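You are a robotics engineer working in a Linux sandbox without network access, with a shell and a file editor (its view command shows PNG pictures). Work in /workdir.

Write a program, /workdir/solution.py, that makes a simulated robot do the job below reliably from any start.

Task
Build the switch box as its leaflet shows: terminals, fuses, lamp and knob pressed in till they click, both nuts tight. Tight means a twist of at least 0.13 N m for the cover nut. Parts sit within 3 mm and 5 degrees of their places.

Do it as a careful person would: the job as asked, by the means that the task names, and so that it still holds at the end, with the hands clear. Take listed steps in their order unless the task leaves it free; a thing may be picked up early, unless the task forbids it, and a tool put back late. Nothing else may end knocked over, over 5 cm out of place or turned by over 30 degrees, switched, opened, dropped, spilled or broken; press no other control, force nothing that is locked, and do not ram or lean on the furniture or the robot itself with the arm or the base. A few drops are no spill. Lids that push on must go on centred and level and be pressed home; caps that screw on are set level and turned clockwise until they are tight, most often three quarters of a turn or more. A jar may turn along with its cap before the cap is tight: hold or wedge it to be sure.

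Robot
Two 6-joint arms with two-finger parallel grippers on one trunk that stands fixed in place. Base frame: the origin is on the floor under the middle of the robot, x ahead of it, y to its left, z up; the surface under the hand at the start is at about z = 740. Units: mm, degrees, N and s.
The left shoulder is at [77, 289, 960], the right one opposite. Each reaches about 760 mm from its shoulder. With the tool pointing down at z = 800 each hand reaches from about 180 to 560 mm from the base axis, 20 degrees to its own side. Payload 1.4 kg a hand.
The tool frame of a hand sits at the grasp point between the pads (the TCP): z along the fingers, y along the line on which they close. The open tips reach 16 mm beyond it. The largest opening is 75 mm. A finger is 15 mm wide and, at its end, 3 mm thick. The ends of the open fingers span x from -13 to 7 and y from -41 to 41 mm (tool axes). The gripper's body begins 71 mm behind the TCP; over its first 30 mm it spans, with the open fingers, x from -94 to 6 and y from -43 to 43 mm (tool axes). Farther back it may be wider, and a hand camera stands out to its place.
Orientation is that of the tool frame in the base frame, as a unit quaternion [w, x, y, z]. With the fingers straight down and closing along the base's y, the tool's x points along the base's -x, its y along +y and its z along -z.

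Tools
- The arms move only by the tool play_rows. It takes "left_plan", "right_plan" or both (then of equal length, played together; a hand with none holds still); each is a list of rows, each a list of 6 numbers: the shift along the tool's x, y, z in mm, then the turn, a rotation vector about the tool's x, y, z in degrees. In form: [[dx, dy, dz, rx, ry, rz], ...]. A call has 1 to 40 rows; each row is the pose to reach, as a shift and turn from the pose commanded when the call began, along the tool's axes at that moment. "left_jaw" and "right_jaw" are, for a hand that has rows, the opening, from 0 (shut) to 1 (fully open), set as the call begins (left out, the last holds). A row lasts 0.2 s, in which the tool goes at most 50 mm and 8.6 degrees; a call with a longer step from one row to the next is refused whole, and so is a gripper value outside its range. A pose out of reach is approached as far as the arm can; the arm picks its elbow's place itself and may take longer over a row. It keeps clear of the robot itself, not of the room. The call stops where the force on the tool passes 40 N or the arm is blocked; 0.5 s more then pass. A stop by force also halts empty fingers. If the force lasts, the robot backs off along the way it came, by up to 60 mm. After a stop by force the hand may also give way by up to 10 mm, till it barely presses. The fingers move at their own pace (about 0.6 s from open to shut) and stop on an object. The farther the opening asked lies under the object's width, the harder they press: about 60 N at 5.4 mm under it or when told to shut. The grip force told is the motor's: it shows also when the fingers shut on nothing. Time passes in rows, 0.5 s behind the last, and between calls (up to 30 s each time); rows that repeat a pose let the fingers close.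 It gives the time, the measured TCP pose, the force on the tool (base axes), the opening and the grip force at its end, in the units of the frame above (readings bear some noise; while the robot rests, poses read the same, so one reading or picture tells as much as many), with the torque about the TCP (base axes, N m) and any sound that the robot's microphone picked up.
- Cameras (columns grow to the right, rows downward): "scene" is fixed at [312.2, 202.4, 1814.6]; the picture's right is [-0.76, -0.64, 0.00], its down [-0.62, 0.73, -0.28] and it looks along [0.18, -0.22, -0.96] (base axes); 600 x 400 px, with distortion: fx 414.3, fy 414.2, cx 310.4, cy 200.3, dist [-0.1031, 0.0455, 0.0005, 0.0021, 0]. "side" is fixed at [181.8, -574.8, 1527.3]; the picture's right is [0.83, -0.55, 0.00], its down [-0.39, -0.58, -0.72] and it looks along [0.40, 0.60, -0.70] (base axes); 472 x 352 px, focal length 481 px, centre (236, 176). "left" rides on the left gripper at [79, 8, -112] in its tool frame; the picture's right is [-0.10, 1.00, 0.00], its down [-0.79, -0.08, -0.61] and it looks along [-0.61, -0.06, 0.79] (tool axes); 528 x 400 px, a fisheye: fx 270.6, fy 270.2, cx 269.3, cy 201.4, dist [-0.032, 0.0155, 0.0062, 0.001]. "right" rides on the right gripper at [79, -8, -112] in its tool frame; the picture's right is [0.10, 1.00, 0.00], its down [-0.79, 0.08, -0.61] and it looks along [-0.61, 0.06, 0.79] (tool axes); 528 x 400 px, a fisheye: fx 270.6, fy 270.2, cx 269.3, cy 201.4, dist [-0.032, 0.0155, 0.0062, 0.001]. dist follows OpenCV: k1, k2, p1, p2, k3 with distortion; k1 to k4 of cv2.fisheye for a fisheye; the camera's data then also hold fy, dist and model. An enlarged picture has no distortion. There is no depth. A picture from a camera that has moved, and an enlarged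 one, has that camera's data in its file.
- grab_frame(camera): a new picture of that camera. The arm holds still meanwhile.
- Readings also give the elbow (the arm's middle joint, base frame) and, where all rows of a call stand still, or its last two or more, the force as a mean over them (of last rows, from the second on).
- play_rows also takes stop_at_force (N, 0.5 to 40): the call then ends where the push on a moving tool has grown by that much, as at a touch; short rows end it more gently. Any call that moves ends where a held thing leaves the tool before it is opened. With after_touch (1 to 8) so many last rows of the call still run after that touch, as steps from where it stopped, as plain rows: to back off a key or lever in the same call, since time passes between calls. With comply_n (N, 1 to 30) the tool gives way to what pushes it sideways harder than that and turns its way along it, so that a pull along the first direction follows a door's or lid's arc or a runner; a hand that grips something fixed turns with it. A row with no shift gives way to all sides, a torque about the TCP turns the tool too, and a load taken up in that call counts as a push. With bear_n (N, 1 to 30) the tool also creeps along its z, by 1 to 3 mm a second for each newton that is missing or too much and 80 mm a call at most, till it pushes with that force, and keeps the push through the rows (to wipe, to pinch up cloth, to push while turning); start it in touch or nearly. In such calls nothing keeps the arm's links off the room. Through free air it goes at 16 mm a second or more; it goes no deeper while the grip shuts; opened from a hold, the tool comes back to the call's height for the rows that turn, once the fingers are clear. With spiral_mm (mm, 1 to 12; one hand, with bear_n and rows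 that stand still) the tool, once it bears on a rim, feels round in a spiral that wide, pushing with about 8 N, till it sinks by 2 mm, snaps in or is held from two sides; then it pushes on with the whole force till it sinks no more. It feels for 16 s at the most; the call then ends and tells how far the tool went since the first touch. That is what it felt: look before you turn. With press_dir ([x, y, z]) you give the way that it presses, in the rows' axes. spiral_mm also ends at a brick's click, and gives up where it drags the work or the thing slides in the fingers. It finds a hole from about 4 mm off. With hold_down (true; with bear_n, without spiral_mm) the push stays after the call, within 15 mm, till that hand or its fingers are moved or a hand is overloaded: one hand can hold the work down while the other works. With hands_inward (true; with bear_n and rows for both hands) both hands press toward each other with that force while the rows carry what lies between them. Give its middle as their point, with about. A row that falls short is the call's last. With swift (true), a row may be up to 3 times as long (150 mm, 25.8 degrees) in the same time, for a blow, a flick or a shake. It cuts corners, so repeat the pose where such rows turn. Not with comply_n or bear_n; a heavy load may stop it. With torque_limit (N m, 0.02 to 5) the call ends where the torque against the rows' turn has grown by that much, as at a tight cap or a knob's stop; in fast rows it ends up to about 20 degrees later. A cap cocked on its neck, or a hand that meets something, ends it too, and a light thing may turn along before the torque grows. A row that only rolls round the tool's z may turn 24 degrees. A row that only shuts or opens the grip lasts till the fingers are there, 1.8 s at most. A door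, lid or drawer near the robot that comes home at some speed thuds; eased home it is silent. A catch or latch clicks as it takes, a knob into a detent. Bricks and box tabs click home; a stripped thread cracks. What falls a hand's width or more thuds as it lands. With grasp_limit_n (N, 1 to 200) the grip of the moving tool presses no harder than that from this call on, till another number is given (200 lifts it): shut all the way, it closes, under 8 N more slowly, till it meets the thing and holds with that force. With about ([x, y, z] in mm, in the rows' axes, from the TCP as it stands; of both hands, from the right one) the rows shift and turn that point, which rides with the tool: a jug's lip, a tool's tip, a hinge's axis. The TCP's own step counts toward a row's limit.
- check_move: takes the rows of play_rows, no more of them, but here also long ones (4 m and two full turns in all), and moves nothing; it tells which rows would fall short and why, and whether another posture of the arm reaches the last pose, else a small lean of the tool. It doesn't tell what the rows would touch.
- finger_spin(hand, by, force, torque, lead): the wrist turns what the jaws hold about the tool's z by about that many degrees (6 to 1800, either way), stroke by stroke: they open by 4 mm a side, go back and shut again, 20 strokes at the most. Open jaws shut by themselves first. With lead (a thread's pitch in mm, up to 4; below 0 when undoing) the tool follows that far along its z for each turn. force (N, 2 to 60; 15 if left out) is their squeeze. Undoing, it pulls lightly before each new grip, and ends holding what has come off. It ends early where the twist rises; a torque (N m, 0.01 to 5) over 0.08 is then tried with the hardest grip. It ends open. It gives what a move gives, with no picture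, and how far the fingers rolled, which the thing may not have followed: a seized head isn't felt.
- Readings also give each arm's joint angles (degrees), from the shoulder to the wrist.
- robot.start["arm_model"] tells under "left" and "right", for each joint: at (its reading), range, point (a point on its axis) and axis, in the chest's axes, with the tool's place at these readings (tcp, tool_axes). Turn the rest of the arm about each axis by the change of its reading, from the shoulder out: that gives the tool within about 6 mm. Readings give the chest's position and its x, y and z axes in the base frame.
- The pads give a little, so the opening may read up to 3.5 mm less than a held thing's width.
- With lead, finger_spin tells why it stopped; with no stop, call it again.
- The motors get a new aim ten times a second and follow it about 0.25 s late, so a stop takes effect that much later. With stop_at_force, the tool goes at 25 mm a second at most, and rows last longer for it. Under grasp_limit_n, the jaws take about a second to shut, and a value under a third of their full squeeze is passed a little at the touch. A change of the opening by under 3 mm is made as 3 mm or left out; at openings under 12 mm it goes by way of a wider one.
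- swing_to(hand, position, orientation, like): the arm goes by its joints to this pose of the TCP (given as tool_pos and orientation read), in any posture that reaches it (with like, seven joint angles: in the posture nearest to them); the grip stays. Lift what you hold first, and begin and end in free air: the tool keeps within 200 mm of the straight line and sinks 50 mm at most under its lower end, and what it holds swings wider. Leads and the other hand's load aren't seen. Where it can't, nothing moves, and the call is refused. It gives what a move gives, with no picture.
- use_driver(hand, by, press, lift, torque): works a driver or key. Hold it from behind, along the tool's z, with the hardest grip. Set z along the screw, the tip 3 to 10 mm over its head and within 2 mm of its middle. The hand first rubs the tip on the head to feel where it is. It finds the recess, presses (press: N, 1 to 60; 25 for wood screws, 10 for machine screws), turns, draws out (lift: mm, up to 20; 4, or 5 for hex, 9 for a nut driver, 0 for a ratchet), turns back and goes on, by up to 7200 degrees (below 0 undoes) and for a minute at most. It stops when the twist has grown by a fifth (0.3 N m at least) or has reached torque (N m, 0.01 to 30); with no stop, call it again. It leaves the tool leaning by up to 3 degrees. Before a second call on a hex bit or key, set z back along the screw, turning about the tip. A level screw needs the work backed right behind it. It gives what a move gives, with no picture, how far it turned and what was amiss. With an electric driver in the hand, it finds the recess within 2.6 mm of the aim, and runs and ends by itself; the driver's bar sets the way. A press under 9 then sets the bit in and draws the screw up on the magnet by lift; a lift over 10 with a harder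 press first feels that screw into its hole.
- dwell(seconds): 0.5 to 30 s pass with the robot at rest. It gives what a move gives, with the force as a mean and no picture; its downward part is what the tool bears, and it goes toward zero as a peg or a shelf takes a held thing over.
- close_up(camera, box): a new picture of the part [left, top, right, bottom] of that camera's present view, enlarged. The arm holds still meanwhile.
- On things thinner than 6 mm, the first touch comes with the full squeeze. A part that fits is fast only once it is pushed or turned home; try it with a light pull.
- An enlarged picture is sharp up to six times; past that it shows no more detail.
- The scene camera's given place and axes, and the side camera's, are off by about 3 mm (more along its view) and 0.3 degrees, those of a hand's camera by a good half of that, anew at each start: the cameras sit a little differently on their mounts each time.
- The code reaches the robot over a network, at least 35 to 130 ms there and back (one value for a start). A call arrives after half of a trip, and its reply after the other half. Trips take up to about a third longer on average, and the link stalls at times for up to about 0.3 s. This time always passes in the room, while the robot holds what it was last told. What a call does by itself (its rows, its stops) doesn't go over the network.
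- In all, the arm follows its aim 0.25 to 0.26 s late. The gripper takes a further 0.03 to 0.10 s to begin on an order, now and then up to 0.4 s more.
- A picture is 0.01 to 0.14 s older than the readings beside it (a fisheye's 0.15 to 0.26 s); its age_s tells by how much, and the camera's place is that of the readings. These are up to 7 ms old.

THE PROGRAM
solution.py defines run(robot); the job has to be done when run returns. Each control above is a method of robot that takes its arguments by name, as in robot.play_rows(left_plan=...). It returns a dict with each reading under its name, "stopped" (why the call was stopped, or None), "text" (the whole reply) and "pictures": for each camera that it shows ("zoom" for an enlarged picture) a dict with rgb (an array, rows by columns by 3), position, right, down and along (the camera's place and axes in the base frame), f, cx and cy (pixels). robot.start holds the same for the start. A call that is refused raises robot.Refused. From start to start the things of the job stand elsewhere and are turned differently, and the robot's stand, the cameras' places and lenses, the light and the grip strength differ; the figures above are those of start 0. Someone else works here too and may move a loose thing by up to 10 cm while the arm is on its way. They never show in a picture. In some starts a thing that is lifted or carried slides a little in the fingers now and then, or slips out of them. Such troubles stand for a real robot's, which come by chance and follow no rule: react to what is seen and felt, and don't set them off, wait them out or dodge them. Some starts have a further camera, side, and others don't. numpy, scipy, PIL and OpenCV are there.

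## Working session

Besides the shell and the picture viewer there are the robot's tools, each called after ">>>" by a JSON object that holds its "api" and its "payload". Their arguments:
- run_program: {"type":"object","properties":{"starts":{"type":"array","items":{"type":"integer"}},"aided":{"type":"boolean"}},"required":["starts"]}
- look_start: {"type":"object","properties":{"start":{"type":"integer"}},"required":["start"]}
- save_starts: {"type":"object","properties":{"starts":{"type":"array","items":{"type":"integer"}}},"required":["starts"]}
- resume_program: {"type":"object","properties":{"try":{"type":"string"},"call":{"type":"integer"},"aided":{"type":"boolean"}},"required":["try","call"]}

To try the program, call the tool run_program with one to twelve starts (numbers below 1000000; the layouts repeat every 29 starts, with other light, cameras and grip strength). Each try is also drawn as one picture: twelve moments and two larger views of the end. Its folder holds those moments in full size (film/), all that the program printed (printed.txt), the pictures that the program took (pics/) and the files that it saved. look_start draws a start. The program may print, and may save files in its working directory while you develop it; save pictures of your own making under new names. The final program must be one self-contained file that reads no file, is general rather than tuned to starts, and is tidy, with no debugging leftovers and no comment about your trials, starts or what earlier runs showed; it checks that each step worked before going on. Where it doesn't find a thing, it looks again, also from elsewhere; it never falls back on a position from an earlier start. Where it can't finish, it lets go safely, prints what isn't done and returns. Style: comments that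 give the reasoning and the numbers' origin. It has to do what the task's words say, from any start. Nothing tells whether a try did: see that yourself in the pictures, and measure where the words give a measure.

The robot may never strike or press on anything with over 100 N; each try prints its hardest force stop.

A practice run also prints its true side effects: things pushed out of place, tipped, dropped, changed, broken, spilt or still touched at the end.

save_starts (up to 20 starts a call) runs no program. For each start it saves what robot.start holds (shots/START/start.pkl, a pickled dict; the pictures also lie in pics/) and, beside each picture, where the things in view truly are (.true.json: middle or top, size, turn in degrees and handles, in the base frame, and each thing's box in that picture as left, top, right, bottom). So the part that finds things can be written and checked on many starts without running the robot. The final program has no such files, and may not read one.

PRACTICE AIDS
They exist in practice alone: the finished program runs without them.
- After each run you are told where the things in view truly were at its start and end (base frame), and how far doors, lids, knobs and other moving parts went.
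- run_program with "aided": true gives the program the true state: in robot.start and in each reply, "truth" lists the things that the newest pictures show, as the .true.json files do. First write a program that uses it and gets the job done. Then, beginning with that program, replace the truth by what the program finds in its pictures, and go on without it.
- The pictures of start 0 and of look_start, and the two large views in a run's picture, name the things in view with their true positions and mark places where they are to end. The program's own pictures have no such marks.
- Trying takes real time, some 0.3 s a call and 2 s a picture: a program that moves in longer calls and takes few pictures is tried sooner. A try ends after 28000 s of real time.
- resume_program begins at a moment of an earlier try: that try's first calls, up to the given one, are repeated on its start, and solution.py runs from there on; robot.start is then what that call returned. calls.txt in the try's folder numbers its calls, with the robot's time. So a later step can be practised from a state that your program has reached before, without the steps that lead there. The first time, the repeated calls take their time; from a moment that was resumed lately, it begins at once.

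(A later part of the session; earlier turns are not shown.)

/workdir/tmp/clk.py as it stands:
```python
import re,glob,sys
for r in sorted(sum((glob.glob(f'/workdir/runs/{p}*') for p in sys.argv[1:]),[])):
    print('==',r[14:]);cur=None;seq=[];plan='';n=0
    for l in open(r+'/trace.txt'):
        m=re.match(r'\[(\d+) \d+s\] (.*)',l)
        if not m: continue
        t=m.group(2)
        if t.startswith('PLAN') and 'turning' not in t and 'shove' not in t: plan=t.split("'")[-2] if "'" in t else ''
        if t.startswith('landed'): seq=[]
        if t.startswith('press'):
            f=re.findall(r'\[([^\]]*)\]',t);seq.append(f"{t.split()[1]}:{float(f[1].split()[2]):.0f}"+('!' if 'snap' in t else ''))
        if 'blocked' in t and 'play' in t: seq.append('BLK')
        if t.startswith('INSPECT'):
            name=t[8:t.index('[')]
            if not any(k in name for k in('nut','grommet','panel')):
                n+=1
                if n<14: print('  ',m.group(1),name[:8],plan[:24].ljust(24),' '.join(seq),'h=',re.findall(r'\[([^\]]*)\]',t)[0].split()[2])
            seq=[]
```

```bash
cd /workdir; cat lib/job.py
```

```text
from hands import *

# ----------------------------------------------------------------------------------------------------
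# The job
# ----------------------------------------------------------------------------------------------------


def leaflet():
    """The parts with their seats, in the leaflet's order. The heights follow from the shapes."""
    steps = [(Part(name + ' terminal', TERMINAL, tone), Seat((RAIL_X, y, 18.6), 'click', 8.2, 3, Y))
             for name, tone, y in zip(('green', 'blue', 'grey'), ('green', 'blue', 'pale'), SLOTS)]
    steps += [(Part('fuse carrier', FUSE, 'pale'), Seat((RAIL_X, y, 22.4), 'click', 9.3, 8.6)) for y in HOLDERS]
    steps += [(Part('cable grommet', GROMMET, 'dark'), Seat((NOTCH_X, y, 29.3), 'push', 21.3, 0, X, (0.45, 2.5, 1.2, 1.5), 7))
              for y in (NOTCH_Y, -NOTCH_Y)]
    steps += [(Part('cover panel', COVER, 'pale'), Seat((0, 0, COVER_TOP), 'push', 16, 0, within=(0.6, 2.5, 0.8, 0.35), gap=4.5))]
    steps += [(Part('cover nut', NUT, 'brass'), Seat((0, y, 52.0), 'thread', 13.5, 6.1, within=(0.6, 3, 1.2, 3), gap=4.5))
              for y in STUDS]
    steps += [(Part('fluted knob', KNOB, 'dark'), Seat((*SHAFT, 53.7), 'click', 9.3, 3, within=(0.6, 2.5, 1.2, 3))),
              (Part('pilot lamp', LAMP, 'red'), Seat((*LAMP_HOLE, 44.8), 'click', 15.8, 3, within=(0.6, 2.5, 1.2, 3)))]
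    return steps


def patch(x0, x1, y0, y1):
    """A grid of points on the board's level."""
    return np.array(list(itertools.product(np.linspace(x0, x1, 30), np.linspace(y0, y1, 50), [BOARD_TOP])))


class Job:
    def __init__(self, robot):
        self.robot, self.steps = robot, leaflet()
        self.bench = Bench([part for part, _ in self.steps])
        self.hands = {arm: Hand(arm, self.bench) for arm in (Arm(robot, side) for side in SIDE)}
        self.troubles = Mishap, Blocked, robot.Refused
        self.correction = np.eye(4)         # of the scene camera's place

    # Finding

    def overview(self):
        """An enlarged scene picture of the board and a margin round it."""
        (x, y), (dx, dy) = self.bench.board[:2, 3], BOARD_HALF + 75
        view = scene_view(self.robot, patch(x - dx, x + dx - 30, y - dy, y + dy), 5.5, 2.0)
        view.T = self.correction @ view.T
        return view

    def glances(self):
        """Views of the room in the arms' reach: from the scene camera, then from the hands."""
        for _ in range(2):
            yield scene_view(self.robot, patch(330, 720, -300, 330), 2.5, 1.0)
        for arm in self.hands:
            arm.swing(ik(arm.hand, pointing((400, 60 * SIDE[arm.hand], BOARD_TOP + 250), lean=10)))
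            view = arm.look(patch(400, 640, -230, 270))
            arm.swing(self.hands[arm].parked)
            yield view

    def find_board(self):
        """Finds the box and the board round it. The board's height corrects the scene camera's."""
        bench = self.bench
        for glance in self.glances():
            fit = locate(glance, BOX, shift((520, 20, BOARD_TOP)), 160)
            if fit.found > 0.45:
                bench.board = bench.box = fit.T
                view = self.overview()
                board = locate(view, GROUND, fit.T, 20, 8).T
                self.correction = shift(Z * (BOARD_TOP - board[2, 3]))
                bench.board, bench.box, view.T = self.correction @ board, self.correction @ board, self.correction @ view.T
                return view
        raise Mishap('the box is not to be seen')

    def missing(self):
        return [part for part in self.bench.parts if part.T is None]

    def find_missing(self, view, spot, ghosts=()):
        """Looks for the missing parts in a view; for the cover, round a spot, on its rest or on the board."""
        bench = self.bench
        if bench.cover.T is None:
            fit = max((locate(view, COVER.shape, frame(bench.board[:3, :3], (*spot[:2], BOARD_TOP + z + COVER_TOP - RIM)), 120)
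                       for z in (NEST_TOP, 0)), key=lambda fit: fit.found)
            bench.cover.T = fit.T if fit.found > 0.45 else None
        Finder(view, bench, [part for part in self.missing() if part is not bench.cover]).find(ghosts)
        trace('SURVEY missing', [p.name for p in self.missing()], view=view, items=[(p.kind.shape, p.T) for p in bench.parts if p.T is not None] + [(BOX, bench.box)])

    def survey(self, view=None):
        """Finds the box and all loose parts anew with the scene camera. Both arms have to be parked."""
        bench, view = self.bench, view or self.overview()
        shape, T = bench.landmark()
        fit = locate(view, shape, T, 120)
        trace('survey box', fit.found, untwist(inv(T) @ fit.T))
        if fit.found < 0.45:
            raise Mishap('the box is not to be seen')
        bench.move_box(T, fit.T)
        for part in bench.parts:
            part.T = part.T if part.seated else None
        self.find_missing(view, apply(bench.board, (*COVER_REST, 0)), bench.ghosts)

    def seek(self, last_seen=()):
        """Looks for what is still missing with the hands' cameras: where parts were last seen, then all over the board."""
        bench = self.bench
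        grid = [(x, y, 0) for y in (-290, -100, 100, 290) for x in (-110, 70)]
        for spot in [*filter(bench.vacant, last_seen), *apply(bench.board, grid)]:
            if self.missing():
                self.find_missing(self.use(list(self.hands)[int(spot[1] < 0)]).look_over(spot, 125), spot)

    # Working

    def use(self, arm):
        """The hand of an arm, once the other one is out of its way."""
        for other, hand in self.hands.items():
            if other is not arm:
                hand.park()
        return self.hands[arm]

    def plan(self, name, seat, failed):
        """The moves that bring a loose part of this name to a seat, the nearest one if it can be taken.

        Where none can be taken with room to spare, one is shoved into the open first."""
        bench, arms, plans = self.bench, list(self.hands), []
        parts = [part for part in bench.parts if part.name == name and not part.seated and part.T is not None]
        for part in sorted(parts, key=lambda part: norm((bench.box @ seat.T - part.T)[:3, 3])):
            plans.append(Planner(bench, arms, part).plan(seat, failed))
            trace('PLAN', name, plans[-1][0], [__import__('devtools').describe(move, bench.box) for move in plans[-1][1]])
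            if plans[-1][0] < LAST_RESORT and part.misses < 2:
                return plans[-1][1]
        for part in parts:
            shove = part.kind is not COVER and part.shoves < 3 and best_shove(bench, arms, part)
            if shove:
                trace('PLAN shove', name, shove[0].hand, shove[1][:3, 3], shove[2][:3, 3], shove[1][:3, 2], shove[1][:3, 1])
                self.use(shove[0]).shove(part, *shove[1:])
                raise Mishap('the %s had to be shoved into the open' % name)
        if not any(moves for _, moves in plans):
            raise Mishap('no %s is %s' % (name, 'in reach' if parts else 'to be seen'))
        return min(plans, key=lambda plan: plan[0])[1]

    def recover(self):
        """Clears the hands away and finds everything anew."""
        for hand in self.hands.values():
            hand.withdraw()
        last_seen = [part.T[:3, 3] for part in self.bench.parts if part.T is not None]
        self.survey()
        self.seek(last_seen)

    def install(self, name, seat):
        """Brings a part to a seat, makes it fast and sees that it is home. Goes on from wherever a mishap leaves it."""
        move, fast, failed, troubled = None, False, [], False
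        self.bench.ghosts.clear()
        for _ in range(12):
            try:
                if troubled:
                    self.recover()
                    troubled = False
                if not (move and move.part.seated):
                    for move in self.plan(name, seat, failed):
                        hand = self.use(move.arm)
                        if not hand.pick(move.part, move):
                            break
                        if not move.last:
                            hand.lay(move)
                    if not hand.part:
                        continue
                    fast = hand.insert(seat, move)
                if seat.fastening == 'thread':
                    # The grasp that has brought a nut may be a poor one for turning it.
                    move = [move, *Planner(self.bench, list(self.hands), move.part).plan(seat, failed)[1]][-1]
                    trace('PLAN turning', __import__('devtools').describe(move, self.bench.box))
                if self.finish(seat, move, fast):
                    return True
            except self.troubles as trouble:
                print('%s: %s' % (name, trouble))
                trace('TROUBLE', name, trouble)
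                troubled = True
                failed += [(move.arm, move.index)] if move else []
        return False

    def finish(self, seat, move, fast):
        """Works on a seated part till it is fast and a picture shows it home."""
        hand, part = self.use(move.arm), move.part
        for attempt in range(5):
            height = hand.inspect(part, seat, move)
            # A click may have gone unheard; a part that is home after two hard pushes more is taken as fast.
            part.done = height < (2 if fast else 0.7) and (fast or attempt > 1 and seat.fastening == 'click')
            if part.done:
                return True
            if seat.fastening == 'thread':
                fast = hand.screw(part, seat, move, height)
            else:
                fast |= hand.push(part, seat, move, height)
        return False

    def prepare(self):
        for arm, hand in self.hands.items():
            arm.swing(hand.parked)
        self.survey(self.find_board())
        for hand in self.hands.values():
            if not self.use(hand.arm).calibrate():
                raise Mishap('the %s hand does not find the box' % hand.arm.hand)
        self.seek()

    def do(self):
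        self.prepare()
        for part, seat in self.steps:
            checkpoint(self, part.name)
            if not self.install(part.name, seat):
                return


def run(robot):
    job = Job(robot)
    try:
        job.do()
    except job.troubles as trouble:
        print(trouble)
    for hand in job.hands.values():
        try:
            hand.withdraw()
        except job.troubles as trouble:
            print(trouble)
    undone = [part.name for part in job.bench.parts if not part.done]
    print('Not done: ' + ', '.join(undone) if undone else 'The switch box is built.')
```

```bash
cd /workdir; cat lib/things.py
```

```text
from arm import *

# ----------------------------------------------------------------------------------------------------
# The parts and the bench
# ----------------------------------------------------------------------------------------------------

UPRIGHT, ON_SIDE, ON_END, UPSIDE_DOWN, ON_COLLAR = (turn(v) for v in (0 * X, 90 * X, 90 * Y, 180 * X, 53 * X))
BOARD_TOP = 752.0       # the table's height, as the task gives it, and the board's thickness


class Kind:
    """A kind of part: its shape, the ways it lies, those it may be laid down in, and how it can be gripped.

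    A grip is the line on which the fingers close, the point between them and the part's width there. The first
    `seating` grips leave the fingers room at the part's seat."""

    def __init__(self, name, shape, lies, rests, grips, seating, likeness, weight=0.0):
        self.name, self.shape, self.weight = name, shape, weight
        self.lies, self.rests = ([shift(-Z * apply(T, shape.corners)[:, 2].min()) @ T for T in ways]
                                 for ways in (lies, rests))
        self.twins = np.array([turn(Z * 360 * k / likeness) for k in range(likeness)])     # turns that don't show
        self.round = likeness > 2
        self.radius = norm(shape.corners).max()
        self.foot, self.crown = shape.low[2] * Z, np.r_[grips[0][1][:2], shape.high[2]]
        grasps = []
        for (k, (line, point, width)), lean, depth in itertools.product(enumerate(grips), range(0, 360, 5), (1.5, 4, 7, 10)):
            for closing in (line, -line) if line[2] or likeness == 1 else (line,):
                along = rot(line * lean) @ (X if line[2] else -Z)
                G = frame(np.c_[np.cross(closing, along), closing, along], point + (depth - TIP) * along)
                if shape.distance(apply(G, SKIN + SKIN_OPENING * width)).min() > 0:
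                    grasps.append((G, width, depth, k < seating))
        self.grasps, self.widths, self.depths, self.seats_by = (np.array(v) for v in zip(*grasps))

    def up(self, T):
        """The direction of the part at T that would be straight up in the lie that it is nearest to."""
        ups = np.vstack([(T @ self.twins)[:, :3, :3] @ lie[2, :3] for lie in (UPRIGHT, *self.lies)])
        return ups[ups[:, 2].argmax()]

    def nearest_twin(self, T, like):
        """The pose that looks the same as T and is turned least from `like`."""
        if self.round:
            side = inv(T) @ like
            return T @ turn(Z * np.degrees(np.arctan2(side[1, 0] - side[0, 1], side[0, 0] + side[1, 1])))
        return min(T @ self.twins, key=lambda twin: norm(rvec(inv(like) @ twin)))


EVERY_WAY = (ON_SIDE, UPRIGHT, UPSIDE_DOWN, ON_END)
TERMINAL = Kind('terminal', terminal_shape(), EVERY_WAY, (UPRIGHT, ON_SIDE),
                [(X, 3 * Z, 40), (X, 8 * Z, 40), (Y, 4 * Z, 14), (Z, 3 * Z, 22)], 2, 2)
FUSE = Kind('fuse', fuse_shape(), (ON_SIDE, UPSIDE_DOWN, ON_END), (ON_SIDE, ON_END),
            [(X, 5 * Z, 42), (Y, 6 * Z, 18), (Z, 5 * Z, 18)], 2, 2)
GROMMET = Kind('grommet', grommet_shape(), (UPRIGHT, ON_SIDE, UPSIDE_DOWN, ON_END), (UPRIGHT, ON_SIDE),
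               [(Y, 4 * Z, 13), (X, 0 * Z, 28), (Z, 0 * Z, 25)], 1, 2)
NUT = Kind('nut', nut_shape(), (UPRIGHT, UPSIDE_DOWN, ON_SIDE, ON_COLLAR), (UPRIGHT, UPSIDE_DOWN, ON_SIDE),
           [(X, 2.5 * Z, 21.4)], 1, 24)
KNOB = Kind('knob', knob_shape(), (UPRIGHT, UPSIDE_DOWN, ON_SIDE), (UPRIGHT, UPSIDE_DOWN, ON_SIDE),
            [(X, 0 * Z, 27.4)], 1, 24)
LAMP = Kind('lamp', lamp_shape(), (UPRIGHT, ON_SIDE), (UPRIGHT,), [(X, 10 * Z, 17.5)], 1, 24)
COVER = Kind('cover', cover_shape(), (UPRIGHT,), (), [(Y, np.array([10, 0, 15.0]), 60)], 1, 1, 2.1)


class Part:
    """A part and its pose (None while that is unknown). It is `seated` once it has entered its seat."""

    def __init__(self, name, kind, tone, T=None):
        self.name, self.kind, self.tone, self.T = name, kind, tone, T
        self.seated = self.done = False
        self.misses = self.shoves = 0       # how often the fingers have missed it since they last moved it, and shoved it


class Seat:
    """Where a part belongs, in the box's frame, and how it gets there.

    It is lined up `gap` mm over its first touch, which is `entry` mm over the seat, to `within` (see Arm.settle);
    if it has play only one way, it is `tight` across that. It then slides freely down to `loose` mm over the seat,
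    and is made fast by a 'click', by its 'thread' or by a light 'push'."""

    def __init__(self, p, fastening, entry, loose, tight=None, within=(0.6, 2.5, 1.2, 1.2), gap=4.0):
        self.T, self.fastening, self.entry, self.loose = shift(p), fastening, entry, loose
        self.tight, self.within, self.gap = tight, within, gap


class Bench:
    """Where everything is. The box stands loose on the board, and is in `doubt` by some mm after a touch."""

    def __init__(self, parts, board=None, box=None):
        self.parts, self.board, self.box, self.doubt = parts, board, box, 0.3
        self.ghosts = []        # kinds and places of parts that were not there when a hand came for them
        self.cover = next(part for part in parts if part.kind is COVER)

    def at(self, x, y, z):
        return self.board @ shift((x, y, z))

    def landmark(self):
        """The shape that tells best where the box is, and its pose."""
        return (COVER.shape, self.cover.T) if self.cover.seated else (BOX, self.box)

    def move_box(self, old, new):
        """Moves the box, with all that is in it, on the level as a landmark has moved."""
        change = shift((new - old)[:3, 3] * [1, 1, 0]) @ turn(Z * rvec(new @ inv(old))[2], old[:3, 3])
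        self.box, self.doubt = change @ self.box, 0.3
        for part in self.parts:
            if part.seated:
                part.T = change @ part.T

    def vacant(self, spot):
        return all(norm(spot - part.T[:3, 3]) > 9 for part in self.parts if part.T is not None)

    def solids(self, but=None):
        """The things that must not be touched and those that had better not be, as shapes with their poses."""
        fixed, loose = [(BOX, self.box), (FIXTURES, self.board)], [(SURROUNDINGS, self.board)]
        for part in self.parts:
            if part is not but and part.T is not None:
                (fixed if part.seated or part.kind is COVER else loose).append((part.kind.shape, part.T))
        return fixed, loose

    def floor(self, points, but=None):
        """The height of the fixed things under each point."""
        fixed = [(GROUND, self.board)] + self.solids(but)[0]
        return np.max([shape.top(apply(inv(T), points)) + T[2, 3] for shape, T in fixed], axis=0)

    def clearance(self, points, but=None, doubt=0.0):
        """How far points, each in `doubt` by so many mm, keep from the ground, fixed things and loose ones."""
        doubt = doubt + np.zeros(len(points))
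        gaps = []
        for group in ([(GROUND, self.board)], *self.solids(but)):
            gap = 25.0
            for shape, T in group:
                local = (points - T[:3, 3]) @ T[:3, :3]
                near = ((local > shape.low - gap) & (local < shape.high + gap)).all(axis=1)
                if near.any():
                    gap = min(gap, (shape.distance(local[near]) - doubt[near]).min())
            gaps.append(gap)
        return gaps

    def gripper_clearance(self, T, openings, but=None):
        """The same for the gripper at T. A degree's error in its lean puts its far ends in doubt."""
        points = np.vstack([apply(T, SKIN + SKIN_OPENING * opening) for opening in openings])
        low = points[:, 2] < self.box[2, 3] + 110
        return self.clearance(points[low], but, np.tile(0.017 * norm(SKIN - TIP * Z), len(openings))[low])

    def free_spots(self, part, count=12):
        """Places on the board with room to lay a part down, well apart; roomy ones near the robot come first."""
        ring = np.array([(0, 0, 10), *[rot(Z * a) @ (r, 0, 10) for a in range(0, 360, 30) for r in (12, 25)]])
        grid = np.array(list(itertools.product(range(-130, 120, 20), range(-290, 291, 20), [0])))
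        points = apply(self.board, (grid[:, None] + ring).reshape(-1, 3))
        room = np.full(len(points), 40.0)
        for shape, T in sum(self.solids(part), []):
            local = apply(inv(T), points)
            near = ((local > shape.low - 40) & (local < shape.high + 40)).all(axis=1)
            room[near] = np.minimum(room[near], shape.distance(local[near]))
        room = room.reshape(len(grid), -1).min(axis=1)
        worth, spots = np.where(room > 10, 100 + room - 0.15 * grid[:, 0], 0), []
        while len(spots) < count and worth.max() > 0:
            spots.append(grid[worth.argmax()])
            worth[norm(grid - spots[-1]) < 65] = 0
        return [self.at(*spot) for spot in spots]

    def stands(self, kind):
        """The poses in which the board's fixtures hold this kind of part."""
        if kind is FUSE:
            return [self.at(x, y, NEST_TOP + 4) for x, y in NESTS]
        return [self.at(*LAMP_RING, 16)] if kind is LAMP else []

    def free_nests(self, part):
        nests = self.stands(FUSE) if part.kind is FUSE else []
        return [T for T in nests if self.clearance(apply(T, FUSE.shape.skin), part)[2] > 5]


# ----------------------------------------------------------------------------------------------------
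# Planning: which hand takes a part how, and where it is laid down to be taken anew
# ----------------------------------------------------------------------------------------------------

LIFT = 55.0             # takes a part's foot from the box's floor over its rim
PICK_ROOM, RELEASE_ROOM = (14.0, 7.0), (14.0, 9.0, 5.0)     # how much wider than a part the fingers come, and leave
SHOVE_OPENING = 12.0    # no part passes between the fingers
LAST_RESORT = 20.0      # a cost above that of any other chain of moves


class Move:
    """A part is taken at `start` and put at `end`.

    The tool is at `grasp` in the part's frame, and its fingers come `room` mm wider than the part."""

    def __init__(self, arm, part, index, start, end, room, last):
        self.arm, self.part, self.index, self.start, self.end = arm, part, index, start, end
        self.grasp, self.width, self.room, self.last = part.kind.grasps[index], part.kind.widths[index], room, last
        self.nested = part.kind is FUSE and end[2, 2] > 0.9 and not last


def shortfall(value, enough, least):
    """A cost that grows from 0 where a value is `enough` to 1 at its `least`, and bars anything below."""
    return np.where(value < least, np.inf, np.clip((enough - value) / (enough - least), 0, 1) ** 2)


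class Place:
    """A place where a part may lie: the `poses` that look alike there, and the `costs` of holding it in them."""

    def __init__(self, poses, costs, rooms, toll):
        self.poses, self.costs, self.rooms, self.toll = poses, costs, rooms, toll
        self.checked = np.zeros(costs.shape[2], bool)       # the grasps whose collisions are in the costs


class Planner:
    """Finds the cheapest chain of moves that takes a part to its seat.

    A move costs 1, and more with little room for the joints or the gripper. Reach is worked out for every
    place and grasp at once; collisions, which take longer, only for the places that a best chain uses."""

    def __init__(self, bench, arms, part):
        self.bench, self.arms, self.part, self.kind, self.lows = bench, arms, part, part.kind, {}

    def place(self, T, floor, rooms, toll=np.inf, rise=0.0):
        """A place with its costs by arm, pose and grasp, as if nothing but a level floor were in the way."""
        kind, poses = self.kind, T @ self.kind.twins
        tools = poses[:, None] @ kind.grasps
        key = (poses[:, 2] - [0, 0, 0, floor]).round(2).tobytes()
        if key not in self.lows:
            up = tools[..., 2, :3]
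            self.lows[key] = (up @ SKIN_HULL.T).min(axis=-1) + tools[..., 2, 3] - floor - np.abs(up[..., 1]) * kind.widths / 2
        open_to = (self.lows[key] > 0) & (tools[..., 2, 2] < -0.35)
        costs = np.full((len(self.arms), *open_to.shape), np.inf, np.float32)
        for cost, arm in zip(costs, self.arms):
            room = arm.room(shift(Z * rise) @ tools[open_to])
            cost[open_to] = 0.8 * shortfall(room, 9, 1.5) + 0.1 * (1 + tools[open_to][:, 2, 2])
        return Place(poses, costs, rooms, toll)

    def crowd_cost(self, place, pose, g):
        """The cost of the gripper's nearness to other things, with the best of the place's openings."""
        T, width, options = place.poses[pose] @ self.kind.grasps[g], self.kind.widths[g], []
        for k, room in enumerate(place.rooms):
            opening = min(width + room, FULL_OPENING)
            ground, fixed, loose = self.bench.gripper_clearance(T, [opening, width], self.part)
            # To graze a fixed thing is worse than three moves more, and to jostle a loose one is the last resort.
            options.append((0.3 * shortfall(ground, 3, 0.3) + 3 * shortfall(fixed, 5, -3) + 3 * (fixed < 0.3)
                            + 15 * shortfall(loose, 4, -15) + LAST_RESORT * (loose < -2) + 0.3 * k, room))
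            if options[0][0] < 0.3:
                break
        return min(options)

    def add_crowding(self, place, wanted):
        """Adds the collisions' costs for each wanted grasp's most promising poses, and bars its others."""
        costs = place.costs
        for g in np.flatnonzero(wanted & ~place.checked & np.isfinite(costs).any(axis=(0, 1))):
            best = np.full(len(self.arms), np.inf)
            for rank, pose in enumerate(np.argsort(costs[:, :, g].min(axis=0))):
                if rank < 30 and (costs[:, pose, g] < best - 0.03).any():
                    costs[:, pose, g] += self.crowd_cost(place, pose, g)[0]
                    best = np.minimum(best, costs[:, pose, g])
                else:
                    costs[:, pose, g] = np.inf
        place.checked |= wanted

    def stops(self):
        """The poses in which the part can be laid down on the way, each with a toll for how shaky it is."""
        yaws = [turn(Z * a) for a in range(0, 360, 30)]
        stops = [(T, 0.2) for T in self.bench.free_nests(self.part)]
        for spot, rest in itertools.product(self.bench.free_spots(self.part), self.kind.rests):
            level = abs(rest[2, 2]) > 0.9
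            stops += [(spot @ yaw @ rest, 0.1 if rest[2, 3] < 15 else 0.6)
                      for yaw in (yaws if not level else yaws[:1] if self.kind.round else yaws[:6])]
        return stops

    def goal(self, seat):
        """The seat as a place. Upright fingers press best, and a nut needs long strokes."""
        kind, T = self.kind, self.bench.box @ seat.T
        place = self.place(T, self.bench.box[2, 3], RELEASE_ROOM[-1:], rise=seat.entry)
        place.costs += np.where(kind.seats_by, 0.5 * (1 + kind.grasps[:, 2, 2]), np.inf)
        for cost, arm in zip(place.costs, self.arms) if seat.fastening == 'thread' else ():
            start, span = strokes(arm, T, kind.grasps)
            middles = shift(Z * seat.entry) @ T @ np.array([turn(Z * yaw) for yaw in start - span / 2]) @ kind.grasps
            cost += shortfall(span, 200, 60) + shortfall(arm.room(middles), 9, 1.5)
        return place

    def plan(self, seat, avoid):
        """The cost and the chain of moves to the seat, if any. Holds (arm, grasp) to `avoid` are those that have failed."""
        kind, top = self.kind, self.bench.box[2, 3]
        fees = np.tile(1 + 0.25 * shortfall(kind.depths, 9, 0), (len(self.arms), 1))
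        for arm, g in avoid:
            fees[self.arms.index(arm)] += 0.6 * self.like(g) * (kind.widths == kind.widths[g])
        places = [self.place(self.part.T, top - BOARD, PICK_ROOM), self.goal(seat)]
        cost, chain = self.search(places, fees.ravel())
        if cost > 2.3:          # two moves cost at least that
            places += [self.place(T, top, PICK_ROOM[:1], toll) for T, toll in self.stops()]
            cost, chain = self.search(places, fees.ravel())
        return cost, [self.move(places[a], hold, places[b], b == 1) for a, hold, b in chain]

    def like(self, g):
        """Which grasps come from about the same side as this one."""
        return norm(self.kind.grasps[:, :3, 2] - self.kind.grasps[g, :3, 2]) < 0.2

    def search(self, places, fees):
        """The cheapest chain whose collisions have all been looked into, and its cost."""
        table = np.array([place.costs.min(axis=1).ravel() for place in places])
        while True:
            cost, chain = self.cheapest(table, fees, np.array([place.toll for place in places]))
            used = [(p, hold % len(self.kind.grasps)) for a, hold, b in chain for p in (a, b)]
            if all(places[p].checked[g] for p, g in used):
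                return cost, chain
            for p, g in used:
                if not places[p].checked[g]:
                    self.add_crowding(places[p], self.like(g))
                    table[p] = places[p].costs.min(axis=1).ravel()

    @staticmethod
    def cheapest(table, fees, tolls):
        """Links (place, hold, place) from place 0 to place 1, given each place's cost for each hold."""
        holds, stages, best = table[0] + fees, [], (np.inf, [])
        for length in range(1, 6):
            ends = holds + table[1]
            if ends.min() < best[0]:
                chain, hold, place = [], ends.argmin(), 1
                for came_from, brought_by in reversed(stages):
                    chain.insert(0, (came_from[hold], hold, place))
                    place = came_from[hold]
                    hold = brought_by[place]
                best = ends.min(), [(0, hold, place)] + chain
            if best[0] < length + 1.1:
                break
            laid = table + holds.astype(np.float32)
            taken = table + (laid.min(axis=1) + tolls).astype(np.float32)[:, None]
            stages.append((taken.argmin(axis=0), laid.argmin(axis=1)))
            holds = taken.min(axis=0) + fees
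        return best

    def move(self, source, hold, goal, last):
        side, g = divmod(hold, len(self.kind.grasps))
        start, end = (place.costs[side, :, g].argmin() for place in (source, goal))
        room = self.crowd_cost(source, start, g)[1]
        move = Move(self.arms[side], self.part, g, source.poses[start], goal.poses[end], room, last)
        move.costs = (source.costs[side, :, g].min(), goal.costs[side, :, g].min())
        return move


def best_shove(bench, arms, part):
    """How to shove a part that is hard to get at into the open and toward the robot.

    Returns the arm and the tool's first and last pose, or None."""
    shape, middle = part.kind.shape, part.T[:3, 3]
    skin, fingers = apply(part.T, shape.skin), SKIN + SKIN_OPENING * SHOVE_OPENING
    least = np.minimum(bench.clearance(skin, part), 4) - 1.5
    bases, ways = np.array([BASE[arm.hand] for arm in arms]), []
    for way in (rot(Z * heading) @ X for heading in range(0, 360, 15)):
        for length in range(10, 91, 10):
            gaps = bench.clearance(skin + way * length, part)
            # The part has to slide on as it lies, and not tumble off the board.
            if (gaps < least).any() or gaps[0] > least[0] + 3:
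                break
            nearer = norm(middle - bases).min() - norm(middle + way * length - bases).min()
            ways += [(min(nearer, 55) + min(gaps[1:]) + 0.1 * length, length, way)] if length >= 30 else []
    for _, length, way in sorted(ways, key=lambda option: -option[0])[:30]:
        options = []
        for arm, lean, yaw in itertools.product(arms, (15, 30, 38, 45), range(-90, 91, 30)):
            out = np.degrees(np.arctan2(*(middle - BASE[arm.hand])[1::-1]))
            R = pointing((0, 0, 0), out, lean) @ turn(Z * yaw)
            low = apply(R, fingers)[:, 2].min()
            T = shift(np.r_[middle[:2], max(skin[:, 2].min() + 4, middle[2] - 4) - low] - apply(R, TIP * Z) * [1, 1, 0]) @ R
            for back in range(16, 61, 4) if arm.room(T) > 1.5 else ():
                start, end = shift(-way * back) @ T, shift(way * (length - back + 8)) @ T
                if shape.distance(apply(inv(part.T) @ start, fingers)).min() > 5:
                    gaps = np.min([bench.gripper_clearance(between(start, end, share), [SHOVE_OPENING], part)
                                   for share in np.linspace(0, 1, 5)], axis=0)
                    # Fingers that go abreast keep the part from turning aside.
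                    options.append((shortfall(min(arm.room(start), arm.room(end)), 9, 1.5) + shortfall(min(gaps), 5, 0.5)
                                    + abs(R[:3, 1] @ way), arm, start, end))
                    break
        best = min(options, key=lambda option: option[0], default=[np.inf])
        if best[0] < np.inf:
            return best[1:]
    return None


def strokes(arm, seat, grasps):
    """For each grasp of a nut on its stud, the longest clockwise stroke that the arm can follow: start, degrees."""
    yaws = np.arange(180, -180, -6)
    T = (seat @ np.array([turn(Z * yaw) for yaw in yaws]))[:, None] @ grasps
    follows = arm.room(T) > 4
    run, longest, last = np.zeros((3, len(grasps)))
    for k in range(2 * len(yaws)):
        run = (run + 1) * follows[k % len(yaws)]
        last, longest = np.where(run > longest, k, last), np.maximum(run, longest)
    return 180 - 6 * (last - longest + 1), 6 * (longest - 1)
```

```bash
cd /workdir; cat lib/geometry.py; cat lib/head.txt; cat exp/e20.py; cat tmp/edit1.py
```

```text
import functools
import itertools

import cv2
import numpy as np
from scipy.spatial import ConvexHull
from scipy.spatial.transform import Rotation
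from tracing import trace, checkpoint

# ----------------------------------------------------------------------------------------------------
# Geometry. Poses are 4 x 4 matrices, lengths are in mm and angles in degrees.
# ----------------------------------------------------------------------------------------------------

X, Y, Z = np.eye(3)


def rot(vector):
    """The rotation matrix of a rotation vector."""
    return cv2.Rodrigues(np.radians(np.asarray(vector, float)))[0]


def rvec(R):
    return Rotation.from_matrix(R[:3, :3]).as_rotvec(degrees=True)


def frame(R=np.eye(3), p=(0, 0, 0)):
    T = np.eye(4)
    T[:3, :3], T[:3, 3] = R, p
    return T


def shift(p):
    return frame(p=p)


def turn(vector, about=(0, 0, 0)):
    R = rot(vector)
    return frame(R, about - R @ about)


def inv(T):
    return frame(T[:3, :3].T, -T[:3, :3].T @ T[:3, 3])


def apply(T, points):
    return np.asarray(points, float) @ T[:3, :3].T + T[:3, 3]


def twist(v):
    """A pose from a shift and a rotation vector."""
    return frame(rot(v[3:]), v[:3])


def untwist(T):
    return np.r_[T[:3, 3], rvec(T)]


def norm(v):
    return np.linalg.norm(v, axis=-1)


def unit(v):
    v = np.asarray(v, float)
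    return v / np.maximum(norm(v), 1e-9)[..., None]


def angle(a, b):
    return np.degrees(np.arccos(np.clip(unit(a) @ unit(b), -1, 1)))


def between(A, B, share):
    return frame(A[:3, :3] @ rot(share * rvec(inv(A) @ B)), A[:3, 3] + share * (B - A)[:3, 3])


def rectangle(x0, x1, y0, y1, cut=0.0):
    """The outline of a rectangle, its corners cut off by `cut`."""
    if not cut:
        return [(x0, y0), (x1, y0), (x1, y1), (x0, y1)]
    return [(x0 + cut, y0), (x1 - cut, y0), (x1, y0 + cut), (x1, y1 - cut),
            (x1 - cut, y1), (x0 + cut, y1), (x0, y1 - cut), (x0, y0 + cut)]


# ----------------------------------------------------------------------------------------------------
# Kinematics, with the link lengths of robot.start["arm_model"]. The joints are taken as azimuth,
# shoulder, elbow, wrist pitch, wrist yaw and roll, with the same signs for both arms.
# ----------------------------------------------------------------------------------------------------

SIDE = {'left': 1, 'right': -1}
BASE = {hand: np.array([60.0, 300.0 * side, 960.0]) for hand, side in SIDE.items()}
SHOULDER_OUT, UPPER_ARM, FOREARM, WRIST = 20.0, 264.0, np.array([245.0, 0.0, 60.0]), 74.0
TCP = np.array([44.0, 0.0, 166.3])             # from the wrist's middle, in the tool's axes
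DOWN = np.diag([-1.0, 1.0, -1.0])              # the tool's axes with the fingers straight down
# The arm model's ranges, cut to the room ahead. The arm is straight at an elbow of 14 and stops following at 27.
JOINT_LOW = np.array([-100, -60, 27, -88, -88, -118.0])
JOINT_HIGH = np.array([100, 110, 158, 88, 88, 118.0])


def chain(hand, q):
    """The tool's pose, and a point on each joint's axis with that axis."""
    R = rot(Z * q[0])
    points, axes = [BASE[hand]], [Z]
    for link, bend in ((X * SHOULDER_OUT, q[1]), (Z * UPPER_ARM, q[2] - 90), (FOREARM, q[3] - 90)):
        points.append(points[-1] + R @ link)
        axes.append(R[:, 1])
        R = R @ rot(Y * bend)
    points += [points[-1] - R[:, 2] * WRIST] * 2
    axes.append(R[:, 0])
    R = R @ rot(X * q[4])
    axes.append(R[:, 2])
    R = R @ rot(Z * q[5]) @ DOWN
    return frame(R, points[-1] + R @ TCP), np.array(points), np.array(axes)


def fk(hand, q):
    return chain(hand, q)[0]


def jacobian(hand, q, point=(0, 0, 0)):
    """Shift of a point of the tool and turn of the tool, in the base's axes, for a degree of each joint."""
    T, points, axes = chain(hand, q)
    return np.vstack([np.radians(np.cross(axes, apply(T, point) - points)).T, axes.T])


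def ik(hand, T):
    """The joints for one tool pose or an array of them. Out of reach, the elbow comes out straight."""
    R = T[..., :3, :3]
    wrist = T[..., :3, 3] - R @ TCP - BASE[hand]
    azimuth = np.arctan2(wrist[..., 1], wrist[..., 0])
    c, s = np.cos(azimuth)[..., None], np.sin(azimuth)[..., None]
    R = R @ DOWN
    out, across = c * R[..., 0, :] + s * R[..., 1, :], c * R[..., 1, :] - s * R[..., 0, :]
    pitch = np.arctan2(out[..., 2], R[..., 2, 2])
    x = norm(wrist[..., :2]) - SHOULDER_OUT + WRIST * np.sin(pitch)
    z = wrist[..., 2] + WRIST * np.cos(pitch)
    fore = norm(FOREARM)
    bend = np.arccos(np.clip((x * x + z * z - UPPER_ARM ** 2 - fore ** 2) / (2 * UPPER_ARM * fore), -1, 1))
    shoulder = np.arctan2(x, z) - np.arctan2(fore * np.sin(bend), UPPER_ARM + fore * np.cos(bend))
    elbow = bend + np.arctan2(FOREARM[2], FOREARM[0])
    yaw, roll = np.arcsin(np.clip(-across[..., 2], -1, 1)), np.arctan2(across[..., 0], across[..., 1])
    return np.degrees(np.stack([azimuth, shoulder, elbow, np.pi + pitch - shoulder - elbow, yaw, roll], axis=-1))


def joint_room(q):
    """How far the nearest joint is from its limit. Near straight, the elbow's degrees are worth less."""
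    return np.minimum((q - JOINT_LOW) * [1, 1, 0.3, 1, 1, 1], JOINT_HIGH - q).min(axis=-1)


def pointing(p, yaw=0.0, lean=0.0):
    """A tool pose: fingers down, then leaning away from the robot and turned about the vertical."""
    return frame(rot(Z * yaw) @ rot(-Y * lean) @ DOWN, p)


def weight_torques(hand, q):
    """Rough torques (N m) of the links' weights on the joints; only their pattern matters."""
    T, points, axes = chain(hand, q)
    masses = np.array([0, 1.2, 1.0, 0.45, 0.4, 0.7])
    middles = np.vstack([(points[:5] + points[1:]) / 2, points[5] + T[:3, 2] * 75])
    return np.array([np.cross(masses[j:] @ (middles[j:] - points[j]), -Z * 9.81e-3) @ axes[j] for j in range(6)])


def adjoint(T):
    """Takes a twist in the frame T into the frame that T is given in."""
    R = T[:3, :3]
    return np.block([[R, np.radians(np.cross(T[:3, 3], R.T)).T], [np.zeros((3, 3)), R]])


def spread_in(T, deviations):
    """The covariance, in a part's frame, of a twist with these deviations in the frame T (given in the part's)."""
    return adjoint(T) @ np.diag(np.square(deviations)) @ adjoint(T).T
"""Builds the switch box as its leaflet shows, with two soft arms and their cameras.

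The parts are found by their colours and edges in the scene camera's picture. The readings of the arms are
some millimetres and degrees off, so each hand learns where it truly is from pictures of the box. A planner
picks the hand and grasp for each part, and lays the part down to take it anew where one grasp won't do.
Each part is lined up by sight, pressed or screwed home, and looked at before the next one is fetched.
"""
import sys;sys.path.insert(0,'/workdir/lib')
import job,hands,tracing,numpy as np
from tracing import *
from hands import *
def press_home(self,seat,home,point):
    arm=self.arm
    self.press(home,point,8);base=arm.aim.copy()
    for F,hold in ((14,2),(18,2),(22,2),(26,2),(30,2),(34,2),(34,4)):
        top=base+arm.loading(-Z*(F-8),point)
        n=int((F-8)/5)+1
        try:
            arm.play([*np.linspace(base,top,n+1)[1:],*[top]*hold,*np.linspace(top,base,n+1)[1:],base])
        except Blocked as b:
            print(F,b);arm.ramp(arm.pressing(home,point,8),3);base=arm.aim.copy()
        print(F,hold,'lead',norm((fk(arm.hand,top)-fk(arm.hand,arm.q))[:3,3]).round(),arm.miss(home,point).round(1),arm.force,arm.sounds)
    print(arm.reply['text'])
    self.release();raise SystemExit
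hands.Hand.press_home=press_home
def run(robot):
    j=restore(robot,'037_start67',45);j.troubles=job.Mishap,job.Blocked,robot.Refused
    part,seat=j.steps[0]
    try: j.install(part.name,seat)
    except SystemExit: pass
def sub(path,*pairs):
    s=open(path).read()
    for a,b in zip(pairs[::2],pairs[1::2]):
        assert s.count(a)==1,(path,s.count(a),a)
        s=s.replace(a,b)
    open(path,'w').write(s)
def cut(path,start,end,new):
    s=open(path).read();assert s.count(start)==1,(start,s.count(start));a=s.index(start);b=s.index(end,a) if end else len(s)
    open(path,'w').write(s[:a]+new+s[b:])
```

```bash
cd /workdir; cat tmp/sm.sh; cat tmp/tr.sh; cat tmp/p2.py; cat lib/tracing.py; python3 tmp/clk.py 037 2>&1 | tail -70; ls runs | tail -20
```

```text
for r in /workdir/runs/$1*; do echo "== $r"; grep -e PLAN -e TROUBLE -e INSPECT -e tighten -e landed -e "SURVEY missing \['" $r/trace.txt | sed 's/stopped in row \([0-9]*\).*measured one/row \1/; s/  */ /g; s/\[ /[/g; s/\(landed [^]]*\] [^]]*\]\).*/\1/; s/^\[\([0-9]*\) [0-9]*s\]/\1/' | cut -c1-${2:-170}; done
awk -F'[][ ]' -v a=$2 -v b=$3 '$2>=a && $2<=b' $(ls -d /workdir/runs/$1* | head -1)/trace.txt | grep -v -e ' cand ' -e '] found ' -e '  lead' | sed 's/; the commanded pose.*//; s/  */ /g; s/\[ /[/g' | cut -c1-${4:-210}
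"""Plans the whole job offline on the stored benches."""
import sys,time;sys.path.insert(0,'/workdir/lib')
from devtools import *
from job import *
import tracing
B=pickle.load(open('/workdir/tmp/benches.pkl','rb'))
def shove(self,part,a,b):
    d=(b-a)[:3,3];part.shoves+=1;part.T=shift(unit(d)*(norm(d)-45))@part.T
Hand.shove=shove;Hand.park=lambda s:0
class R(FakeRobot): Refused=KeyError
for i in [int(a) for a in sys.argv[1:] if a.isdigit()] or range(29):
    j=Job(R(i));b=j.bench
    if i in B: b.board,b.box,ps=B[i]
    else: tb=truth_bench(truth_of(i));b.board=b.box=tb.box;ps=[(p.name,p.T) for p in tb.parts]
    ps=list(ps)
    for p in b.parts:
        k=[n for n,(name,T) in enumerate(ps) if name==p.name][0];p.T=ps.pop(k)[1]
    out=[];tot=0;t0=time.time()
    for p,seat in j.steps:
        t=time.time()
        pl=None
        for _ in range(4):
            try: pl=j.plan(p.name,seat,[]);break
            except Mishap as e: out.append(f'  {e}')
        if not pl: continue
        tot+=len(pl);worst=max(max(m.costs[0],m.costs[1]-(0 if not m.last else .6)) for m in pl)
        extra=''
        if seat.fastening=='thread': e=j.hands[pl[-1].arm].stroke_ends(seat,pl[-1]);extra=f' stroke {e[0]-e[1]:.0f}'
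        if '-v' in sys.argv or len(pl)>3 or worst>0.9 or extra and e[0]-e[1]<100: out.append(f"   {p.name[:8]} {time.time()-t:.1f}s "+' | '.join(describe(m,b.box) for m in pl)+extra)
        q=pl[0].part;q.T=b.box@seat.T;q.seated=True
    print(i,'moves',tot,f'{time.time()-t0:.0f}s',*['\n'+o for o in out],flush=True)
"""Development only: lines with trace(...) are stripped from the final program."""
import numpy as np,os,time,pickle
np.set_printoptions(precision=2,suppress=True,linewidth=250)
S=dict(n=0,on=False,robot=None,t0=time.time(),pics=True)
def fmt(a):
    if isinstance(a,(float,np.floating)): return f'{a:.2f}'
    return str(a)
def trace(*a,view=None,items=()):
    if not S['on']: return
    tag=''
    if view is not None and S['pics']:
        from devtools import draw,Image
        S['n']+=1;tag=f" #{S['n']}";os.makedirs('dbg',exist_ok=True)
        Image.fromarray(draw(view,items,1.5,1.4)).save(f"dbg/{S['n']:03d}.jpg",quality=88)
        import things
        names={id(getattr(things,k)):k for k in('BOX','FIXTURES')};names.update({id(k.shape):k.name for k in vars(things).values() if type(k).__name__=='Kind'})
        def nm(sh): return names.get(id(sh),'gripper')
        with open(f"dbg/{S['n']:03d}.pkl",'wb') as f: pickle.dump(dict(what=a[0],call=S['robot'].calls if S['robot'] else 0,rgb=view.rgb,f=view.f,centre=view.centre,T=view.T,items=[(nm(i[0]),i[1]) for i in items],screens=[(nm(sh),T,g,sh.high[1] if nm(sh)!='gripper' else 2*(abs(sh.hulls[0][0,1])-.4)) for sh,T,g in view.screens]),f)
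    r=S['robot']
    with open('trace.txt','a') as f: print(f"[{r.calls if r else ''} {time.time()-S['t0']:.0f}s]",*map(fmt,a),tag,file=f)
class Counting:
    def __init__(s,robot): s.r=robot;s.start=robot.start;s.Refused=robot.Refused;s.calls=0;s.time=0;s.truth=robot.start.get('truth');S['robot']=s;S['on']=True
    def __getattr__(s,n):
        f=getattr(s.r,n)
        def g(**k):
            r=f(**k);s.calls+=1;s.last=r
            if r.get('truth'): s.truth=r['truth']
            s.time=r.get('time_s',getattr(s,'time',0))
            return r
        return g

def checkpoint(obj,tag=''):
    """Saves the program's state, so that resume_program can go on from this call."""
    r=S['robot']
    if not S['on'] or r is None: return
    os.makedirs('ckpt',exist_ok=True)
    class P(pickle.Pickler):
        def persistent_id(s,o):
            if o is r: return 'robot'
            if o is r.Refused: return 'refused'
            if type(o).__name__=='Kind': return 'kind:'+o.name
            if isinstance(o,dict) and 'pictures' in o and 'text' in o: return 'reply'
    with open(f'ckpt/{r.calls:04d}.pkl','wb') as f: P(f).dump((obj,S['n']))
    trace('CKPT',r.calls,tag,'t=',getattr(r,'time',0))
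def restore(robot,name,call):
    import things
    r=Counting(robot);r.calls=call
    class U(pickle.Unpickler):
        def persistent_load(s,i):
            if i=='robot': return r
            if i=='refused': return robot.Refused
            if i=='reply': return robot.start
            return getattr(things,i[5:].upper())
    obj,S['n']=U(open(f'/workdir/runs/{name}/ckpt/{call:04d}.pkl','rb')).load()
    return obj
== 037_start30
   91 green te l w40 d7.0 CD35>CD35 (0. 8:10 14:16 20:22 26:28! h= 0.34
   149 blue ter l w40 d1.5 CD40>CD40 (0. 8:9 14:18 20:23! h= 0.25
   204 grey ter l w40 d1.5 CD25>CD25 (0. 8:13 14:18! h= 0.39
   248 fuse car r w42 d1.5 BD35>CD55 (0. 2:5 8:11 14:16! h= -0.62
   272 fuse car r w18 d1.5 CD25>CD25 (0. 2:3 7:7 8:10 14:16! h= -0.82
   604 fluted k r w27 d1.5 CD25>CD25 (0. 2:0 8:8 14:16 20:23 BLK h= -0.03
   631 pilot la r w18 d4.0 BD15>BD15 (0. 8:10 14:17 20:22 26:26! h= 1.05
== 037_start45
   73 green te l w40 d1.5 BD40>CD50 (0. 8:10 14:15 20:21 26:26! h= 0.6
   133 blue ter l w40 d4.0 BD0>CD0 (0.0, 8:9! h= 0.25
   211 grey ter l w40 d1.5 CD25>CD25 (0. 8:12 14:15 20:21! h= 0.36
   250 fuse car r w42 d1.5 BD35>CD55 (0. 8:11 BLK h= -0.17
   276 fuse car r w18 d1.5 CD45>CD45 (0. 2:4 7:7 8:11 BLK h= -1.03
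   712 fluted k l w27 d1.5 CD20>CD20 (0. 8:10 14:15 20:21 26:26! h= 0.46
   737 pilot la r w18 d1.5 CD30>CD30 (0. 8:8 14:15 BLK h= -0.68
== 037_start50
   93 green te l w40 d7.0 BD5>BD5 (0.0, 8:8 14:15 20:22! h= -0.08
== 037_start53
   87 green te r w40 d1.5 BD35>CD55 (0. 8:10 14:15! h= 0.71
   126 blue ter l w40 d1.5 CD40>CD40 (0. 8:10 14:16! h= 0.38
   169 grey ter l w40 d7.0 CD40>CD40 (0. 8:10 14:16! h= 0.49
   219 fuse car r w18 d1.5 CD25>CD25 (0. 2:4 7:8 8:11 14:17 20:21! h= -1.19
   262 fuse car r w42 d1.5 CD25>CD25 (0. 2:4 7:7 8:10 14:15! h= -0.69
   718 fluted k r w27 d4.0 BD15>BD15 (0. 8:10 14:16 20:21! h= -0.45
   743 pilot la r w18 d4.0 CD0>BD0 (0.0, 8:9 14:16! h= -0.11
== 037_start55
   99 green te l w40 d7.0 BD5>BD5 (0.0, 8:10 14:17! h= 0.24
   127 blue ter l w40 d1.5 CD40>CD40 (0. 8:10 14:15 20:23! h= 0.35
   181 grey ter l w40 d1.5 CD25>CD25 (0. 8:10 14:16 20:21! h= 0.33
   224 fuse car r w42 d1.5 BD35>CD55 (0. 2:3 7:6 8:11 BLK h= -0.45
   330 fuse car l w18 d1.5 BD35>CD55 (0. 2:4 8:13 BLK h= 0.23
   670 fluted k l w27 d4.0 CD0>CD0 (0.0, 8:11 14:18 20:22! h= 0.37
   697 pilot la r w18 d1.5 CD30>CD30 (0. 8:9! h= -0.33
== 037_start62
   87 green te r w40 d1.5 BD35>CD55 (0. 8:10 BLK h= 1.87
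   100 green te r w40 d1.5 BD35>CD55 (0. 8:10 BLK h= 1.8
   113 green te r w40 d1.5 BD35>CD55 (0. 8:12 BLK h= -0.44
   343 blue ter l w40 d4.0 BD0>CD0 (0.0, 8:12 14:16 20:22! h= 0.41
   385 grey ter l w40 d1.5 CD25>CD25 (0. 8:9 14:16! h= 0.34
   434 fuse car r w18 d1.5 CD35>CD35 (0. 2:4 7:8 8:10 14:15! h= -0.44
   481 fuse car r w18 d1.5 CD35>CD35 (0. 2:3 7:8 8:10 14:15! h= -1.02
   808 fluted k r w27 d1.5 CD35>CD35 (0. 2:3 8:12 14:15 BLK h= 1.05
   822 fluted k r w27 d1.5 CD35>CD35 (0. 8:13 14:16 BLK h= 0.84
   836 fluted k r w27 d1.5 CD35>CD35 (0. 8:11 14:17 BLK h= -0.19
   863 pilot la r w18 d4.0 BD25>BD25 (0. 8:8 14:14 20:20! h= 1.76
== 037_start67
   75 green te r w40 d1.5 BD35>CD55 (0. 8:9 14:15 BLK h= 1.61
   90 green te r w40 d1.5 BD35>CD55 (0. 8:11 14:18 20:24 BLK h= 1.65
   104 green te r w40 d1.5 BD35>CD55 (0. 8:12 14:18 BLK h= 1.55
   119 green te r w40 d1.5 BD35>CD55 (0. 8:12 14:18 20:23 BLK h= 1.69
   133 green te r w40 d1.5 BD35>CD55 (0. 8:12 14:18 BLK h= 1.54
   147 green te r w40 d1.5 BD35>CD55 (0. 8:10 14:17 BLK h= 1.72
   162 green te r w40 d1.5 BD35>CD55 (0. 8:11 14:18 20:24 BLK h= 1.55
   177 green te r w40 d1.5 BD35>CD55 (0. 8:12 14:17 20:24 BLK h= 1.53
   191 green te r w40 d1.5 BD35>CD55 (0. 8:12 14:18 BLK h= 1.38
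   204 green te r w40 d1.5 BD35>CD55 (0. 8:11 14:18 20:25 BLK h= 1.57
   218 green te r w40 d1.5 BD35>CD55 (0. 8:12 14:16 BLK h= 1.66
   233 green te r w40 d1.5 BD35>CD55 (0. 8:11 14:18 20:22 BLK h= 1.62
   248 green te r w40 d1.5 BD35>CD55 (0. 8:11 14:17 20:25 BLK h= 1.69
029_start38
030_start56
031_start56
032_start56
033_start56
034_start85
035_start68
036_start36
036_start42
036_start46
037_start30
037_start45
037_start50
037_start53
037_start55
037_start62
037_start67
038_start67
039_start62
040_start62
```

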